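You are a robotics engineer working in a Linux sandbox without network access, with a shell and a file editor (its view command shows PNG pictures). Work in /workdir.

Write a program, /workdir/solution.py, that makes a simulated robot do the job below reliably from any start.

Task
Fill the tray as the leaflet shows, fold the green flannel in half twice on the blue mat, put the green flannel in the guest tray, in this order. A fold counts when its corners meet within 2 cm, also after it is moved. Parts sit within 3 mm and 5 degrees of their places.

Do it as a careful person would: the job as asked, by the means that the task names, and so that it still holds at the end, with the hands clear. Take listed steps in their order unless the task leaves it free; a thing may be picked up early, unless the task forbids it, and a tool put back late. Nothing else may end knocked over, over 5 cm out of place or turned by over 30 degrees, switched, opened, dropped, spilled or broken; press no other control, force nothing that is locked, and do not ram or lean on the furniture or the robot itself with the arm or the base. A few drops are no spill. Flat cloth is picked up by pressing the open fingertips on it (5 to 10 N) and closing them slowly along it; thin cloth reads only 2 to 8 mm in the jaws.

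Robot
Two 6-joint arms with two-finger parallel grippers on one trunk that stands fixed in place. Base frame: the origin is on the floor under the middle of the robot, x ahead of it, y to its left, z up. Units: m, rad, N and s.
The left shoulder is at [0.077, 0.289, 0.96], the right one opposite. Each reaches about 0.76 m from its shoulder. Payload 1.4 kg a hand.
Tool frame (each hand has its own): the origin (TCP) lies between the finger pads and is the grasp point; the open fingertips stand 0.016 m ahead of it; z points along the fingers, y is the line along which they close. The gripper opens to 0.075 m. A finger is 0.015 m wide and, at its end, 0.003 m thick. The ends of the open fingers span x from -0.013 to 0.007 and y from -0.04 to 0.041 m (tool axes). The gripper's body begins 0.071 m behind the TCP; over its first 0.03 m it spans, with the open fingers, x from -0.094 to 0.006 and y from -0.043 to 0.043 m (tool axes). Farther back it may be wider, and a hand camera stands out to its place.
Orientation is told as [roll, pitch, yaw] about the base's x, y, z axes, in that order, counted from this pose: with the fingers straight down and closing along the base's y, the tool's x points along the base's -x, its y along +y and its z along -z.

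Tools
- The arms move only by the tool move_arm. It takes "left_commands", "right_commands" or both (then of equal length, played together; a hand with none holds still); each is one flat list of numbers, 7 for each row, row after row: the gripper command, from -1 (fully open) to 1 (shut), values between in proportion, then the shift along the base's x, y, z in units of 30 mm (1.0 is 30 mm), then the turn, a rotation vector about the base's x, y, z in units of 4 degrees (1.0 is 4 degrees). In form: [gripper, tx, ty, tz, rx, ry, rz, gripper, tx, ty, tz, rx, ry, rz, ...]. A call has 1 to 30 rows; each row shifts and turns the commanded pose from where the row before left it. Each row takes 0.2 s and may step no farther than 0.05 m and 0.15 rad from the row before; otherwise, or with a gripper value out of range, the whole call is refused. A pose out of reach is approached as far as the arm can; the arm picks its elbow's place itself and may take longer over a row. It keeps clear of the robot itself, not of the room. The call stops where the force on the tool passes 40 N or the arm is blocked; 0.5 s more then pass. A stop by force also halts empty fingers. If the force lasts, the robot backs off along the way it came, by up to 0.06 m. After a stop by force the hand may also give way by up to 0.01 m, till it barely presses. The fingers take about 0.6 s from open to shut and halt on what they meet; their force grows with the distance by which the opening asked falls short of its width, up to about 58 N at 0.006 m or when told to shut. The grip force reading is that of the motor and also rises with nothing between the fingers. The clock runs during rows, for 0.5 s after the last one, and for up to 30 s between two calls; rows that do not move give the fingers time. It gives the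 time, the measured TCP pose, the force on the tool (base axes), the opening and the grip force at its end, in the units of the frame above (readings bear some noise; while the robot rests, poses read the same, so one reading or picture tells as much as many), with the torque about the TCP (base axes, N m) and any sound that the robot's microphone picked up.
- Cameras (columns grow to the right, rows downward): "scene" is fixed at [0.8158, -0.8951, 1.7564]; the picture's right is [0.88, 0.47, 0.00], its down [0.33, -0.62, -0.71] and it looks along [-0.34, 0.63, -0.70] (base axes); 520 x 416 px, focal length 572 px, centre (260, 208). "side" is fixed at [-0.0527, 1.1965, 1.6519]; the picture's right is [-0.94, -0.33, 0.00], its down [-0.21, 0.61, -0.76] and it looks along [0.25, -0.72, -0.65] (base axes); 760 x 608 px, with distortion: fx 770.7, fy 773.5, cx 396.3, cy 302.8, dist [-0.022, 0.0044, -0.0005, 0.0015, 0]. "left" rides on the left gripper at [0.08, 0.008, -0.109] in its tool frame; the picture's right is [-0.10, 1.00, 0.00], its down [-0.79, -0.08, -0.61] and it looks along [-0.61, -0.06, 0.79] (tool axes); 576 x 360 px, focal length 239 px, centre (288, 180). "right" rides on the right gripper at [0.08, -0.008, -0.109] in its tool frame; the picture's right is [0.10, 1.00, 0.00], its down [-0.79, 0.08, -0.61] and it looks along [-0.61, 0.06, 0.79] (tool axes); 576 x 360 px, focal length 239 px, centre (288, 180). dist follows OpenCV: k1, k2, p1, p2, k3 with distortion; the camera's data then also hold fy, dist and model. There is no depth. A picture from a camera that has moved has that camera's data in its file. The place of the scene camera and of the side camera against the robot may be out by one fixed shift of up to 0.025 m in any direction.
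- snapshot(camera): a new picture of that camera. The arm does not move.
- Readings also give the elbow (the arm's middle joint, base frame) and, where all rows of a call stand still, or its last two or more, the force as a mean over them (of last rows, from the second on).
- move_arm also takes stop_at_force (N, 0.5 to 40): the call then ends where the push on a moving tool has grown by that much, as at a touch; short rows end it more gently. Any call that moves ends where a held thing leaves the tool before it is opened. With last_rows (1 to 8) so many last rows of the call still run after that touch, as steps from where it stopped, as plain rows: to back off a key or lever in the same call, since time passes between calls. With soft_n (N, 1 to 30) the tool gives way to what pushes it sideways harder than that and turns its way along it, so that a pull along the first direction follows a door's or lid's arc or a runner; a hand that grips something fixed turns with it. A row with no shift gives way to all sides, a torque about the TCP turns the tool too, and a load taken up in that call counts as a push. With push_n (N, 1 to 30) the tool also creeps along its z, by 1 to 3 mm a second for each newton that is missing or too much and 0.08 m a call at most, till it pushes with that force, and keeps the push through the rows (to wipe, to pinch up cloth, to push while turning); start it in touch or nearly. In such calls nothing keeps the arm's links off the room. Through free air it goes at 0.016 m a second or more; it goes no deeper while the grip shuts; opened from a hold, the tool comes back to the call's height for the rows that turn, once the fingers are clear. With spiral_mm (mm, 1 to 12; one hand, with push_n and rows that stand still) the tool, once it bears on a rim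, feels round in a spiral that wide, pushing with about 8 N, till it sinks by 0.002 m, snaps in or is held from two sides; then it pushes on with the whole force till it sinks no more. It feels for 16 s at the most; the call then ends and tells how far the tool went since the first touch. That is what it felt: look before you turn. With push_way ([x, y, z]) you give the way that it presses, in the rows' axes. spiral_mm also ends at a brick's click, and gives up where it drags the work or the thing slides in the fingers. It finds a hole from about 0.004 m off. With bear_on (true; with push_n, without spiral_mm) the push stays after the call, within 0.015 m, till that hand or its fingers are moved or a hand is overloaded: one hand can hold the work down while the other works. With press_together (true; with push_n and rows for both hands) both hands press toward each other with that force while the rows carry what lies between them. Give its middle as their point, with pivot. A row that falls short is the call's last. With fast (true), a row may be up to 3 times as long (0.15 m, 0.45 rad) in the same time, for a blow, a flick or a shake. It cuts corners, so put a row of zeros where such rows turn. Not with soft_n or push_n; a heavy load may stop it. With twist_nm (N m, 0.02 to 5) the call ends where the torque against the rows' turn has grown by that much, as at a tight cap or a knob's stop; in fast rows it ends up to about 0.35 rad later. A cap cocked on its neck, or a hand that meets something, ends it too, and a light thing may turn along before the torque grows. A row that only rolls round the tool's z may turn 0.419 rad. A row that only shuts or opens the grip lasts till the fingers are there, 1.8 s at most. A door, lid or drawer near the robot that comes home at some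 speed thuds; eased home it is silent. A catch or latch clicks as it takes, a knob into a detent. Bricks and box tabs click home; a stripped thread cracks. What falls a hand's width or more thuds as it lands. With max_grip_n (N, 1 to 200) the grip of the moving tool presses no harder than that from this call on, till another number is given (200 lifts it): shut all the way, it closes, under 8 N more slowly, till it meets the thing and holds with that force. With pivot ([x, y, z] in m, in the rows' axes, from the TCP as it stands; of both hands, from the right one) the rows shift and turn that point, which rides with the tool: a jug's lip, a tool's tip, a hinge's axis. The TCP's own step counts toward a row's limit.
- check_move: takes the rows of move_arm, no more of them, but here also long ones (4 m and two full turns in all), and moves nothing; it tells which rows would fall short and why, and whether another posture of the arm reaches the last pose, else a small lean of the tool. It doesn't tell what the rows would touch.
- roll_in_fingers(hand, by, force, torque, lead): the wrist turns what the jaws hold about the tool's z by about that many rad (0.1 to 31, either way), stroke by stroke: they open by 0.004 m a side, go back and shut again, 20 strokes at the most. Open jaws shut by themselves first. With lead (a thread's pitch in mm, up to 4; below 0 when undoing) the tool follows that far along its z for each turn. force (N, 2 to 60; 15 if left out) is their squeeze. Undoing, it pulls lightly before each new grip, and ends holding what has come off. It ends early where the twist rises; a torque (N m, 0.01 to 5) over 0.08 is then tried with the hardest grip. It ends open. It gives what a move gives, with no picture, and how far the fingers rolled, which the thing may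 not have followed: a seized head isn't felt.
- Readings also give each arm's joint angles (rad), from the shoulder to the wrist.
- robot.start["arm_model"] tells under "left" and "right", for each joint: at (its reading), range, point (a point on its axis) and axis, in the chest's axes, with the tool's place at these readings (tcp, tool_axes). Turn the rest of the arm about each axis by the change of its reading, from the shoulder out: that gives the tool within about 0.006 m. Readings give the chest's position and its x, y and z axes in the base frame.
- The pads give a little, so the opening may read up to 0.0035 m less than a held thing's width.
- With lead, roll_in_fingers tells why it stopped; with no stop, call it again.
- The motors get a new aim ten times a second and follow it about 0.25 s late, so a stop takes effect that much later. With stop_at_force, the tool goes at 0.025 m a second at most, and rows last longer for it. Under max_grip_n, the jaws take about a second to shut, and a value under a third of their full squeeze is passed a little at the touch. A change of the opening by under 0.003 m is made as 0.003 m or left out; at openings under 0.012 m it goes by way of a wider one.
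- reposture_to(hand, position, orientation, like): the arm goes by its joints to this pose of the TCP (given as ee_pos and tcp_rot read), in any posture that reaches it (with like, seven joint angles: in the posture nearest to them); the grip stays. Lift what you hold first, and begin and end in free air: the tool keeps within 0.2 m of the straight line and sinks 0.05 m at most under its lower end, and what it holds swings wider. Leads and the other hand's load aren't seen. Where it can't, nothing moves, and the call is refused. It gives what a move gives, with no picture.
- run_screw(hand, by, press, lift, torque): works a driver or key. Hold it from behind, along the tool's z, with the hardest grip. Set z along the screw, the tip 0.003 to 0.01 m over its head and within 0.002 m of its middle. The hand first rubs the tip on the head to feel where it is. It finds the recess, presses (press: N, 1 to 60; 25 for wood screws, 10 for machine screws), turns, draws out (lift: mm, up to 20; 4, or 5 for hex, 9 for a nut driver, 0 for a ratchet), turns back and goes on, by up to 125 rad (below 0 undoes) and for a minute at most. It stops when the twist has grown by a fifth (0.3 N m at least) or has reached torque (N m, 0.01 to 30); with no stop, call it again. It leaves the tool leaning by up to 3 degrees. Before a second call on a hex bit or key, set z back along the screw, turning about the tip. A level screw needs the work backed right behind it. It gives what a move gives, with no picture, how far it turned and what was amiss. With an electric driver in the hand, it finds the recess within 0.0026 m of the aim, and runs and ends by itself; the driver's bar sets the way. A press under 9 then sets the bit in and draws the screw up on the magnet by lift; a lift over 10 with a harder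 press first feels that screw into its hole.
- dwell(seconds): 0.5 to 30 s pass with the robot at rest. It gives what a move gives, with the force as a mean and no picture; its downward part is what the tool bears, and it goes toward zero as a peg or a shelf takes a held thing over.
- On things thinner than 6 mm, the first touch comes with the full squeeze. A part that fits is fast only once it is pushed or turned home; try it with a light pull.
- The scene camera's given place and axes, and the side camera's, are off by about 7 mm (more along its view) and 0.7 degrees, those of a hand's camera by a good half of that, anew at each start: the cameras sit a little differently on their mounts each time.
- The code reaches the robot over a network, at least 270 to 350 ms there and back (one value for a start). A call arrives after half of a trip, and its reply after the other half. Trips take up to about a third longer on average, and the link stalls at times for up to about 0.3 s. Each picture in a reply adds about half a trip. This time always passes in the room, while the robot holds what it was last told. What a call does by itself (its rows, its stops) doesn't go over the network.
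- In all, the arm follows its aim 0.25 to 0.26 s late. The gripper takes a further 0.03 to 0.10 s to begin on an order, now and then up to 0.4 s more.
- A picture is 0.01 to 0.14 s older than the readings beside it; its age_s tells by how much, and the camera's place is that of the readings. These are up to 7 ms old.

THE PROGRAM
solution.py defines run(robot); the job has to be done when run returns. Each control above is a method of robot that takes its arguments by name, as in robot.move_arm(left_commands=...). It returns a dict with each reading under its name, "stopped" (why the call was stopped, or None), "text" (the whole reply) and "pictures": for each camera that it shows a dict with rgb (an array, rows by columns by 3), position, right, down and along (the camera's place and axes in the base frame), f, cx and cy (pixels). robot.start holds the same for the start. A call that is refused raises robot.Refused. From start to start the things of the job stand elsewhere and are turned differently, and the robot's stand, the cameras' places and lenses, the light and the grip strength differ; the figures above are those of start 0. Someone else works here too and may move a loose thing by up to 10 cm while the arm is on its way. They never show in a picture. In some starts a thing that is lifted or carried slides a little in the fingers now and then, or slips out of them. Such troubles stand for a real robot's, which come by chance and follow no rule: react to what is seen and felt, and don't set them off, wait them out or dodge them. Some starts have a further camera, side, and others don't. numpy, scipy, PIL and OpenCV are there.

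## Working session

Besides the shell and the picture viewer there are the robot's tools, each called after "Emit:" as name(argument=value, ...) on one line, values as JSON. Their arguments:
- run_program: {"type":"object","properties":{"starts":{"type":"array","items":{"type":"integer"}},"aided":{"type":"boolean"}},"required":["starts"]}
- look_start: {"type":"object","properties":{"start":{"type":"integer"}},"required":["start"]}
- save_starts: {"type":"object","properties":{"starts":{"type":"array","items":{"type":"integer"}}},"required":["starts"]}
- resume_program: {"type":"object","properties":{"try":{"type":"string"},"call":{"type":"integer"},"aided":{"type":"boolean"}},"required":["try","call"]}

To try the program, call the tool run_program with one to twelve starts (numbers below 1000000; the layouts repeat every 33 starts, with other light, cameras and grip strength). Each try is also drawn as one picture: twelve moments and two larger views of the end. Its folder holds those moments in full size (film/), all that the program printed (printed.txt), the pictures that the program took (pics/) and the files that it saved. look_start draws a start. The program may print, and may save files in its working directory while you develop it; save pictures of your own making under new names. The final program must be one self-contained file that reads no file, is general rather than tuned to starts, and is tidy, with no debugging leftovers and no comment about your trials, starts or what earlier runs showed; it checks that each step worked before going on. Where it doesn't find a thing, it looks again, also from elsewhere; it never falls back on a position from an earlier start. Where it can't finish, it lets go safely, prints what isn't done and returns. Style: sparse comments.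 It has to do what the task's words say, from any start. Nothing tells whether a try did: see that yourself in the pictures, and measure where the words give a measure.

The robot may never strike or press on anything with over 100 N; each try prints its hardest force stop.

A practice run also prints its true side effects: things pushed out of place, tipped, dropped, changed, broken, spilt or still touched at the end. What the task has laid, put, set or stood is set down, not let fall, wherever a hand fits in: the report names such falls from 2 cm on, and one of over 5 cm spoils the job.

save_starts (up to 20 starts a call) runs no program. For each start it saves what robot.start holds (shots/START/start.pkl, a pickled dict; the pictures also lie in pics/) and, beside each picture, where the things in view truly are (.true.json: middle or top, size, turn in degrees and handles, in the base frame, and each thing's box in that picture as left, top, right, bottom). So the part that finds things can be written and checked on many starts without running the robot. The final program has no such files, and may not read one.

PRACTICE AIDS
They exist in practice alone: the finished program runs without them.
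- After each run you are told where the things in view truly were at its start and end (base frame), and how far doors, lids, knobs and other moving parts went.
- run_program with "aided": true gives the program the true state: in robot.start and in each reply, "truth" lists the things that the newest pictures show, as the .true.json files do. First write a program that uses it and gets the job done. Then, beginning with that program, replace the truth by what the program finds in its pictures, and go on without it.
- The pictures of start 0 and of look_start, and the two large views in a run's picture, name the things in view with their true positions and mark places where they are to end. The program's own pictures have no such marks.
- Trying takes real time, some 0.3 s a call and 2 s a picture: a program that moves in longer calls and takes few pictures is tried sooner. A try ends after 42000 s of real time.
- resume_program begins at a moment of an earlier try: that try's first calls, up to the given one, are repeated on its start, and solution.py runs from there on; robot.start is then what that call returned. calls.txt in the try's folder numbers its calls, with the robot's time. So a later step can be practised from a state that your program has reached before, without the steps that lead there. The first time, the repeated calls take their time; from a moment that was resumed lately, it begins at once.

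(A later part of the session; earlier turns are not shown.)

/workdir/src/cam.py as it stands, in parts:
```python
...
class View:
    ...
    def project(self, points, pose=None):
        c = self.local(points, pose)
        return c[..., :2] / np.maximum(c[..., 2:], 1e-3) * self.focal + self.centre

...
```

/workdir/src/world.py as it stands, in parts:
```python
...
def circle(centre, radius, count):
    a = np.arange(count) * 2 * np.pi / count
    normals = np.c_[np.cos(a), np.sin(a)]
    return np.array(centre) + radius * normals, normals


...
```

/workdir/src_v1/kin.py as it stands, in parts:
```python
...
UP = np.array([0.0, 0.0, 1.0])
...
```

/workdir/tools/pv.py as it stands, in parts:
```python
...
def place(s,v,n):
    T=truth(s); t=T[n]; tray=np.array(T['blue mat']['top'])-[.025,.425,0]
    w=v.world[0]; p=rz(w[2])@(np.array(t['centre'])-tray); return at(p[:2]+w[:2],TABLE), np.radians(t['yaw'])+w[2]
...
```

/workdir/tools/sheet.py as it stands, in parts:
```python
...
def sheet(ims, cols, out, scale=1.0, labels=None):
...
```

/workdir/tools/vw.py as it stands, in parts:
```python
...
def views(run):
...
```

```bash
cd /workdir && cat src/p1.py src/p2.py tools/p3.py tools/fake.py tools/f1.py tools/pv.py tools/vw.py tools/env.py tools/sheet.py tools/short.py; ls runs | tail -30; df -h /workdir | tail -1
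```

```text
NAMES = ['green mini bottle','orange mini bottle','pink mini bottle','mini toothpaste','teal dish','lilac soap','china pot','red votive candle','bamboo lid']
class Blob:
    def __init__(s, c, size): s.c, s.h, s.r = c, size[2], max(size[:2]) / 2 * 1.1
    def distance(s, p): return np.maximum(norm(p[..., :2] - s.c[:2]) - s.r, p[..., 2] - TABLE - s.h)
def run(robot):
    rig = begin(robot); R = rig.arms['right']; tray = rig.world.tray
    T = {}
    for t in robot.start['truth']:
        if t['name'] in NAMES: T[t['name']] = t
    for off, spin in (((-0.08, -0.23), 0), ((0.06, -0.2), 1.0), ((0.06, -0.25), -1.0), ((0.21, -0.18), 0)):
        try:
            v = rig.inspect(R, at(tray[:2] + off, TABLE + 0.02), 0.31, spin=spin); say('survey', v.n, v.tray_met)
        except Trouble as e: say(e)
        for t in DEV['truth']:
            if t['name'] in NAMES: T[t['name']] = t
    rig.things = [Blob(mine(rig, t['centre']), t['size']) for t in T.values()]
    close = round(DEV['tray'][0] * 1000 + DEV['tray'][1] * 2000) % 3 == 0 or abs(DEV['tray'][1]) < 1e-4
    for name, t in T.items():
        c = mine(rig, t['centre'])
        for dist, leans, sw, spin in ((0.19, (0.0, 1.2), (0, 0.5, -0.5), 0), (0.16, (0.5, 1.3), (0.6, 0.3), 0), (0.16, (0.5, 1.3), (-0.6, -0.3), 0), (0.17, (0.0, 0.8), (0,), 1.5))[:4 if close else 1]:
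            try:
                v = rig.inspect(R, c, dist, leans, sw, spin); say('close', name, v.n, v.tray_met)
            except Trouble as e: say(name, e)
    J = []
    old = rig.send
    def send(commands, *a, **k):
        before = R.read; ok = old(commands, *a, **k); J.append((R.aim, before, R.read, R.q, len(commands['right']))); return ok
    rig.send = send
    rng = np.random.default_rng(int(tray[0] * 1e6))
    p = at(tray[:2] + [0.1, -0.05], TABLE + 0.14)
    pose = R.leaning((p, tool_rot(facing('right', p), 0.2)), margin=0.12)
    rig.travel(R, pose)
    for k in range(10):
        pose = shifted(pose, np.r_[rng.normal(0, 0.0012, 2), -0.003 if k % 5 else 0.004])
        n = len(J); ok = rig.settle(R, pose, 0.0005); say('settle', ok, len(J) - n, mm(10 * gap(pose, R.pose)))
    pickle.dump(J, open('joints.pkl', 'wb'))
    save_rig(rig, DEV['tray']) if rig.__dict__.pop('send') else 0

def run(robot):
    rig = Rig(robot); R = rig.arms['right']; J = []
    rng = np.random.default_rng(int(abs(robot.start['right_ee_pos'][1]) * 1e5))
    def log(tag): J.append((tag, DEV['t'], R.aim, R.read, R.q))
    def go(tag, poses, **k): rig.send({'right': poses}, **k); log(tag)
    for p, lean in (((0.5, -0.3, 0.9), 0.3), ((0.55, -0.02, 0.9), 0.65)):
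        p = np.array(p); home = p, tool_rot(facing('right', p), lean)
        rig.swing(R, [ik('right', home)]); log('home')
        for k in range(3): go('zero', [R.aim])
        for k in range(8):
            go('step', [shifted(R.aim, unit(rng.normal(size=3)) * rng.uniform(0.002, 0.008))])
            go('zero', [R.aim]); 
            if k % 2: go('zero5', [R.aim] * 5)
            else: rig.call('dwell', seconds=2); log('dwell')
        for d in ((0, 0, -1), (0, 0, 1), (1, 0, 0), (-1, 0, 0), (0, 1, 0), (0, -1, 0)):
            for k in range(10): go('small', [shifted(R.aim, np.array(d) * 0.0012)], rest=2)
        for k in range(6):
            goal = shifted(home, rng.normal(size=3) * 0.004); q = ik('right', goal)
            amp = np.array([0.008, 0.02, 0.02, 0.02, 0.02, 0.015])
            go('dither', [fk('right', q + amp * (1 - i / 12) * (-1) ** i) for i in range(12)] + [goal], rest=2)
            go('zero', [R.aim])
        for k in range(6):
            goal = shifted(home, rng.normal(size=3) * 0.004)
            go('up', [shifted(goal, 0.03 * UP)], rest=1)
            go('down', [shifted(goal, z * UP) for z in np.linspace(0.025, 0, 6)], rest=2)
            for i in range(3): go('on', [shifted(R.aim, -0.003 * UP), shifted(R.aim, -0.006 * UP)], rest=2)
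        for k in range(4):
            R.aim = shifted(home, rng.normal(size=3) * 0.004)
            rig.call('reposture_to', hand='right', position=R.aim[0].tolist(), orientation=Rot.from_matrix(R.aim[1] @ DOWN).as_euler('xyz').tolist()); log('repost')
            go('zero', [R.aim])
    pickle.dump(J, open('joints.pkl', 'wb'))
from pv import *
use('rig','parts')
import time,types
SH=dict(zip(NAMES,[bottle('green'),bottle('orange'),bottle('pink'),TUBE,DISH,SOAP,POT,CANDLE,LID]))
for s in map(int,sys.argv[1].split(',')):
    V=[v for v in views(f'025_start{s}') if v.camera=='right' and v.n>28][:4]
    tray=V[-1].world[0]; W=types.SimpleNamespace(tray=tray)
    xy=tray[:2]+np.mgrid[-.25:.31:.003,-.42:.12:.003].reshape(2,-1).T
    spots=np.c_[xy,floor_at(xy,tray)]; spots=spots[leaflet_distance(spots,tray)>0.005]
    screens=[Fixtures(W)]; t=time.time(); out=[]
    for k in (0,1,2,7,5,4,6,3,8):
        n=NAMES[k]; f=find_standing(SH[n],V,spots,screens); c,yaw=place(s,V[-1],n)
        e=norm(f.pose[0]-c)*1e3; ey=0 if SH[n].is_round else np.degrees(wrap(bearing(f.pose[1][:,0])-yaw,np.pi))
        g=find_standing(SH[n],V,spots[norm(spots-c)>.045],screens) if len(sys.argv)>2 else f
        out.append('%s %.2f/%.2f e%.0f%s%s'%(n.split()[-1][:4],f.merit,g.merit,e,'' if SH[n].is_round else ',%.0f'%ey,' !!!' if e>4 or abs(ey)>8 else ''))
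        th=Thing(n,SH[n]); th.pose=f.pose; screens.append(th)
    print(s,'%.0fs'%(time.time()-t),' | '.join(out),flush=True)
"""A kinematic stand-in for the robot, for catching slips of the pen offline."""
from env import *
use("kin","cam","world","rig","setup","outline","cloth")
import traceback
def blame(rig,arm):
    hand=moved_balls(arm.pose,hand_balls(arm.hand,round(arm.opening,3))); balls=np.vstack([hand,link_balls(arm.hand,arm.q)]); p=balls[:,:3]; t=rig.world.tray
    o=next(a for a in rig.arms.values() if a is not arm)
    d=dict(tray=tray_distance(p,t),leaf=leaflet_distance(p,t),laundry=laundry_distance(p,rig.world.mat),arm=np.min([norm(p-b[:3])-b[3]-.02 for b in np.vstack([moved_balls(o.pose,BULKY_HAND),link_balls(o.hand,o.q)])],0),plate=np.r_[robot_distance(hand[:,:3]),np.ones(10)],links=np.r_[np.ones(len(hand)),norm(link_balls(arm.hand,arm.q)[:,None,:3]-link_balls(o.hand,o.q)[:,:3]).min(1)-.17+balls[-10:,3]])
    k=min(d,key=lambda k:(d[k]-balls[:,3]).min()); return k+'#%d'%((d[k]-balls[:,3]).argmin()-len(hand))
def fake_rig(s):
    d=load(s); T=truth(s)
    class Robot:
        start=d
        class Refused(Exception): pass
    rig=Rig(Robot())
    rig.world=World(np.r_[T['guest tray']['centre'][:2],0],np.r_[T['blue mat']['top'][:2],0])
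    def put(arm,pose):
        arm.aim=arm.read=pose; q=ik(arm.hand,pose)
        if q is None or slack(q)<-0.021: raise Trouble('ik')
        arm.q=q; arm.unsure=False
    rig.low=9
    def send(commands,grips=None,rest=0,**o):
        for k in range(max(map(len,commands.values()))):
            for h,ps in commands.items():
                a=rig.arms[h]; p=ps[min(k,len(ps)-1)]; g=gap(p,a.aim)
                if norm(g[:3])>.08 or norm(g[3:])>.25: raise Trouble(f'step {norm(g[:3]):.3f} {norm(g[3:]):.3f}')
                put(a,p)
            for h in commands:
                c=rig.clearance(rig.arms[h],[rig.arms[h].q],table=False)
                if c<rig.low and tip_of(rig.arms[h].pose)[2]>.742: rig.low=c; rig.why=h[0]+':'+blame(rig,rig.arms[h])+'@'+'/'.join(f'{t.name}' for t in traceback.extract_stack() if t.filename.endswith(('cloth.py','parts.py')))+str(tip_of(rig.arms[h].pose).round(2))
        for h,g in (grips or {}).items():
            a=rig.arms[h]; a.grip=float(np.ravel(g)[-1]); a.opening=max(0.004,JAW*(1-a.grip)/2)
        return True
    rig.send=send
    for h,a in rig.arms.items(): put(a,PARKED[h])
    return rig
from fake import *
import fake
fake.TUNE=dict(x=0.033, yr=-0.003, yl=-0.012, y2=0.042, in2=0.02, w2=0.06, sh2=0.026, sh3=0.03, flip=1); fake.note=lambda *a:None
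class O:
    found=True
    hidden=np.zeros(3)
    def __init__(s,w,v,h=0,near=None): s.near=near
    def tail(s,way): return (f.station+[0,.01],-way,True) if s.near is not None else (f.station+[.03,.13],AHEAD,True)
    def corner_near(s,spot,i,w):
        c=O(0,0); c.tip=spot; return c
fake.Outline=O
seen=set()
for s in (map(int,sys.argv[1:]) if sys.argv[1:] else range(33)):
    key=tuple(truth(s)['blue mat']['top'])
    if key in seen: continue
    seen.add(key)
    rig=fake_rig(s); f=Flannel(rig); L,R=f.left,f.right; rig.look=lambda a:None; out=[]
    c=np.array(truth(s)['green flannel']['centre'][:2])
    def pe(o,a): p=f.pinch_along(L,c+[.06,0],AHEAD,.008,.5); f.hover(L,p,.055); f.pinch({L:p})
    f.pick=pe; f.hanging_length=lambda:.41; f.follow_corner=lambda v,c,a,b:c
    def step(n,fn):
        rig.low=9
        try: fn(); out.append(f'{n}:{rig.low*1000:.0f} {rig.why}' if rig.low<.002 else '.')
        except Trouble as e: out.append(f'{n}:!{e}@'+'/'.join(t.name for t in traceback.extract_tb(e.__traceback__)[2:5]))
    import traceback
    step('sv',f.survey); step('spread',lambda:f.spread(None,0)); step('sv',f.survey)
    step('f1',lambda:f.fold_once([f.station,f.station+[0,.31]])); step('pk',lambda:rig.park(R)); step('sv',f.survey)
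    o=np.array([max(f.mat_corner[0] + 0.045, 0.29), f.station[1] + 0.013])
    step('f2',lambda:f.fold_again(o+np.array([[0,0],[.155,0],[.155,.31],[0,.31]])))
    step('stow',lambda:f.stow(o+np.array([[0,0],[.155,0],[.155,.16],[0,.16]])))
    step('sv',lambda:f.survey(0,f.mat_corner[1]+np.array([.42,-.13])))
    def rec():
        b=rig.world.tray[:2]+BAY; f.take(L,f.pinch_along(L,b,AHEAD),.058); f.recover()
    step('rec',rec)
    for h in (1.5,-.7):
        def dr(): f.take(L,f.pinch_along(L,c,AHEAD),.058); f.carry({L:[at(c,1.1)]}); f.draw_out(f.station+[0,-.05],towards(.75),.42,.17,h)
        step('dr',dr)
    print(s,f.mat_corner.round(2),(f.station-f.mat_corner).round(3),' '.join(out),flush=True)
from vw import *
NAMES = ['green mini bottle','orange mini bottle','pink mini bottle','mini toothpaste','teal dish','lilac soap','china pot','red votive candle','bamboo lid']
def closeups(s,run='025'):
    V={v.n:v for v in views(f'{run}_start{s}')}; out={}
    for l in open(f'/workdir/runs/{run}_start{s}/say.txt'):
        for n in NAMES:
            if 'close '+n in l: out.setdefault(n,[]).append(V[int(l.split()[-2])])
    return out,V
def place(s,v,n):
    T=truth(s); t=T[n]; tray=np.array(T['blue mat']['top'])-[.025,.425,0]
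    w=v.world[0]; p=rz(w[2])@(np.array(t['centre'])-tray); return at(p[:2]+w[:2],TABLE), np.radians(t['yaw'])+w[2]
def zoom(v,c,half=0.055,size=330):
    u=v.project(c); s=2*half*v.focal[0]/v.local(c)[2]/size
    M=np.array([[s,0,u[0]-s*size/2],[0,s,u[1]-s*size/2]])
    im=cv2.warpAffine(v.rgb,M,(size,size),flags=cv2.WARP_INVERSE_MAP|cv2.INTER_CUBIC)
    return im,(lambda uv:(uv-M[:,2])/s)
if __name__=='__main__':
    ims=[];lab=[]
    D={s:closeups(s)[0] for s in (0,12,15)}
    for k in sys.argv[1].split(','):
        n=NAMES[int(k)]; row=[(s,v) for s in D for v in D[s].get(n,[])]
        row.sort(key=lambda sv:-unit(place(sv[0],sv[1],n)[0]-sv[1].pose[0])[2])
        for s,v in row[:3]+row[-2:]:
            h=truth(s)[n]['size'][2]
            ims.append(zoom(v,place(s,v,n)[0]+h/2*UP,0.055 if int(k)<5 else .04)[0][::-1,::-1]); lab.append(f'{s}:{v.n}')
    sheet(ims,5,'../v/a.png',1,lab)
from env import *
use('kin','cam','world')
def views(run):
    out=[]
    with open((glob.glob(f'/workdir/runs/{run}/views.pkl') or glob.glob(f'/workdir/runs/{run}*/views.pkl'))[0],'rb') as f:
        while True:
            try: d=pickle.load(f)
            except EOFError: break
            v=object.__new__(View); v.__dict__.update(d); v.grain=None; v.rgb=cv2.imdecode(d['png'],1)
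            v.colour = v.rgb.astype(np.float32) + 4
            v.light = v.colour[..., 0] + v.colour[..., 1]
            v.blue = (v.colour[..., 2] - v.colour[..., 0]) / (1.5 * np.percentile(v.colour[::4, ::4], 75))
            v.free = np.ones(v.rgb.shape[:2], np.uint8)
            logs=np.log(cv2.GaussianBlur(v.colour,(0,0),0.8)); v.hues=(logs[...,1:2]-logs[...,::2]-getattr(v,'cast',0)).astype(np.float32)
            if hasattr(v,'mount'): v.mask_gripper(v.mount,v.opening)
            out.append(v)
    return out
def tile(v,w=400,h=260):
    im=v.rgb
    if v.camera in('scene','side'):
        t=[t for t in v.truth or [] if t['name']=='green flannel']
        c=v.project(np.array(t[0]['centre']) if t else np.array([.38,.33,.8]))
        s=0.5*v.focal[0]/norm(v.pose[0]-[.38,.33,.8])/h*1.1
        return cv2.warpAffine(im,np.array([[s,0,c[0]-s*w/2],[0,s,c[1]-s*h/2]]),(w,h),flags=cv2.WARP_INVERSE_MAP|cv2.INTER_CUBIC)
    return cv2.resize(im,(w,round(w*360/576)),interpolation=cv2.INTER_AREA)
if __name__=='__main__':
    V=views(sys.argv[1])
    if ',' in sys.argv[2]: ns=[int(n) for n in sys.argv[2].split(',') if n]; V=[v for v in V if v.n in ns]
    else:
        lo,hi=int(sys.argv[2]),int(sys.argv[3])
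        cams=sys.argv[4].split(',') if len(sys.argv)>4 else None
        V=[v for v in V if lo<=v.n<=hi and (cams is None or v.camera in cams)]
    V=V[:24]
    sheet([tile(v) for v in V],min(4,len(V)),'/workdir/v/a.png',1,[f'{v.n} {v.camera}' for v in V]); print([v.n for v in V])
import sys; sys.path[:0]=['/workdir/tools']
from sheet import *
def use(*names):
    g=sys._getframe(1).f_globals
    for n in names: exec(compile(open(f'/workdir/src/{n}.py').read(),f'/workdir/src/{n}.py','exec'),g)
np.set_printoptions(precision=4,suppress=True,linewidth=170)
def ortho(v,x0,x1,y0,y1,z,res,img=None):
    xs=np.arange(x1,x0,-res); ys=np.arange(y1,y0,-res)
    P=np.stack(np.broadcast_arrays(xs[:,None],ys[None],z),-1)
    uv=v.project(P).astype(np.float32)
    return cv2.remap(v.rgb if img is None else img,uv,None,cv2.INTER_CUBIC)
import sys, pickle, numpy as np, cv2
def sheet(ims, cols, out, scale=1.0, labels=None):
    ims=[cv2.resize(i,None,fx=scale,fy=scale,interpolation=cv2.INTER_CUBIC if scale>1 else cv2.INTER_AREA) if scale!=1 else i.copy() for i in ims]
    h=max(i.shape[0] for i in ims); w=max(i.shape[1] for i in ims)
    rows=(len(ims)+cols-1)//cols
    S=np.zeros((rows*h,cols*w,3),np.uint8)
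    for k,i in enumerate(ims):
        if i.ndim==2: i=np.dstack([i]*3)
        i=np.ascontiguousarray(i)
        if labels is not None: cv2.putText(i,str(labels[k]),(4,16),cv2.FONT_HERSHEY_SIMPLEX,0.55,(255,255,0),2)
        S[k//cols*h:k//cols*h+i.shape[0],k%cols*w:k%cols*w+i.shape[1]]=i
    cv2.imwrite(out,S[...,::-1])
def load(s): return pickle.load(open(f'/workdir/shots/{s}/start.pkl','rb'))
def load(s):
    d=pickle.load(open(f'/workdir/shots/{s}/start.pkl','rb'))
    d.update(d['pictures']); return d
import json,glob
def truth(s):
    T={}
    for f in glob.glob(f'/workdir/shots/{s}/pics/*.true.json'):
        for t in json.load(open(f))['things']:
            n=t['name']+('_top' if 'top' in t and t['name']=='guest tray' else '')
            T.setdefault(n,t)
    return T
import sys,re,glob,ast,numpy as np
for d in sorted(glob.glob(f'/workdir/runs/{sys.argv[1]}*'),key=lambda d:int(d.split('start')[-1].split('_')[0])):
    print('==',d.split('/')[-1])
    for l in open(d+'/say.txt').read().split('\n')[int(sys.argv[2]):]:
        if len(sys.argv)>3 and not re.search(sys.argv[3],l): continue
        if "{'centre'" in l:
            i=l.index('{'); t=ast.literal_eval(l[i:])
            l=l[:i]+' '.join('(%d,%d,%d)'%(round(c[0]*1e3),round(c[1]*1e3),round((c[2]-.74)*1e3)) for c in t['own_corners'])+f" open {t.get('lies_open')}"
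        if l.strip(): print(l[:200])
022_start5
022_start8
023_start0
023_start10
023_start16
023_start18
023_start2
023_start4
023_start6
023_start9
024_start0
024_start10
024_start15
024_start18
024_start2
024_start31
024_start4
024_start5
025_start0
025_start1
025_start11
025_start12
025_start15
025_start18
025_start23
025_start27
025_start31
025_start5
026_start0
026_start12
/dev/vda        252G  4.2G   77G   6% /
```

View /workdir/start0/pics/000_scene.png

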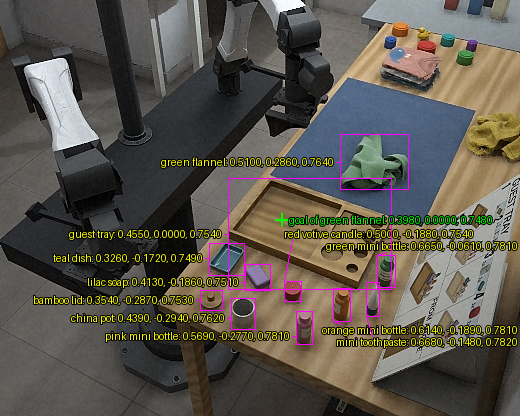

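```bash
cd /workdir/tools && cat > p4.py <<'EOF'
from pv import *
ims=[]
for s in (5,27):
    V=[v for v in views(f'025_start{s}') if v.camera=='right' and v.n>28][:4]
    for v in V[:2]:
        im=v.rgb.copy(); c,_=place(s,v,'bamboo lid'); u=v.project(c+.01*UP); print(s,v.n,u,c)
        cv2.circle(im,tuple(int(x) for x in u),30,(255,0,255),1); ims.append(im)
sheet(ims,2,'../v/a.png')
EOF
python3 p4.py
```

```text
5 30 [277.0353   6.0683] [ 0.36   -0.2209  0.74  ]
5 32 [517.8487 -23.0304] [ 0.3603 -0.221   0.74  ]
27 30 [288.7848 -14.7214] [ 0.2509 -0.19    0.74  ]
27 32 [523.6268  -7.26  ] [ 0.2509 -0.1901  0.74  ]
```

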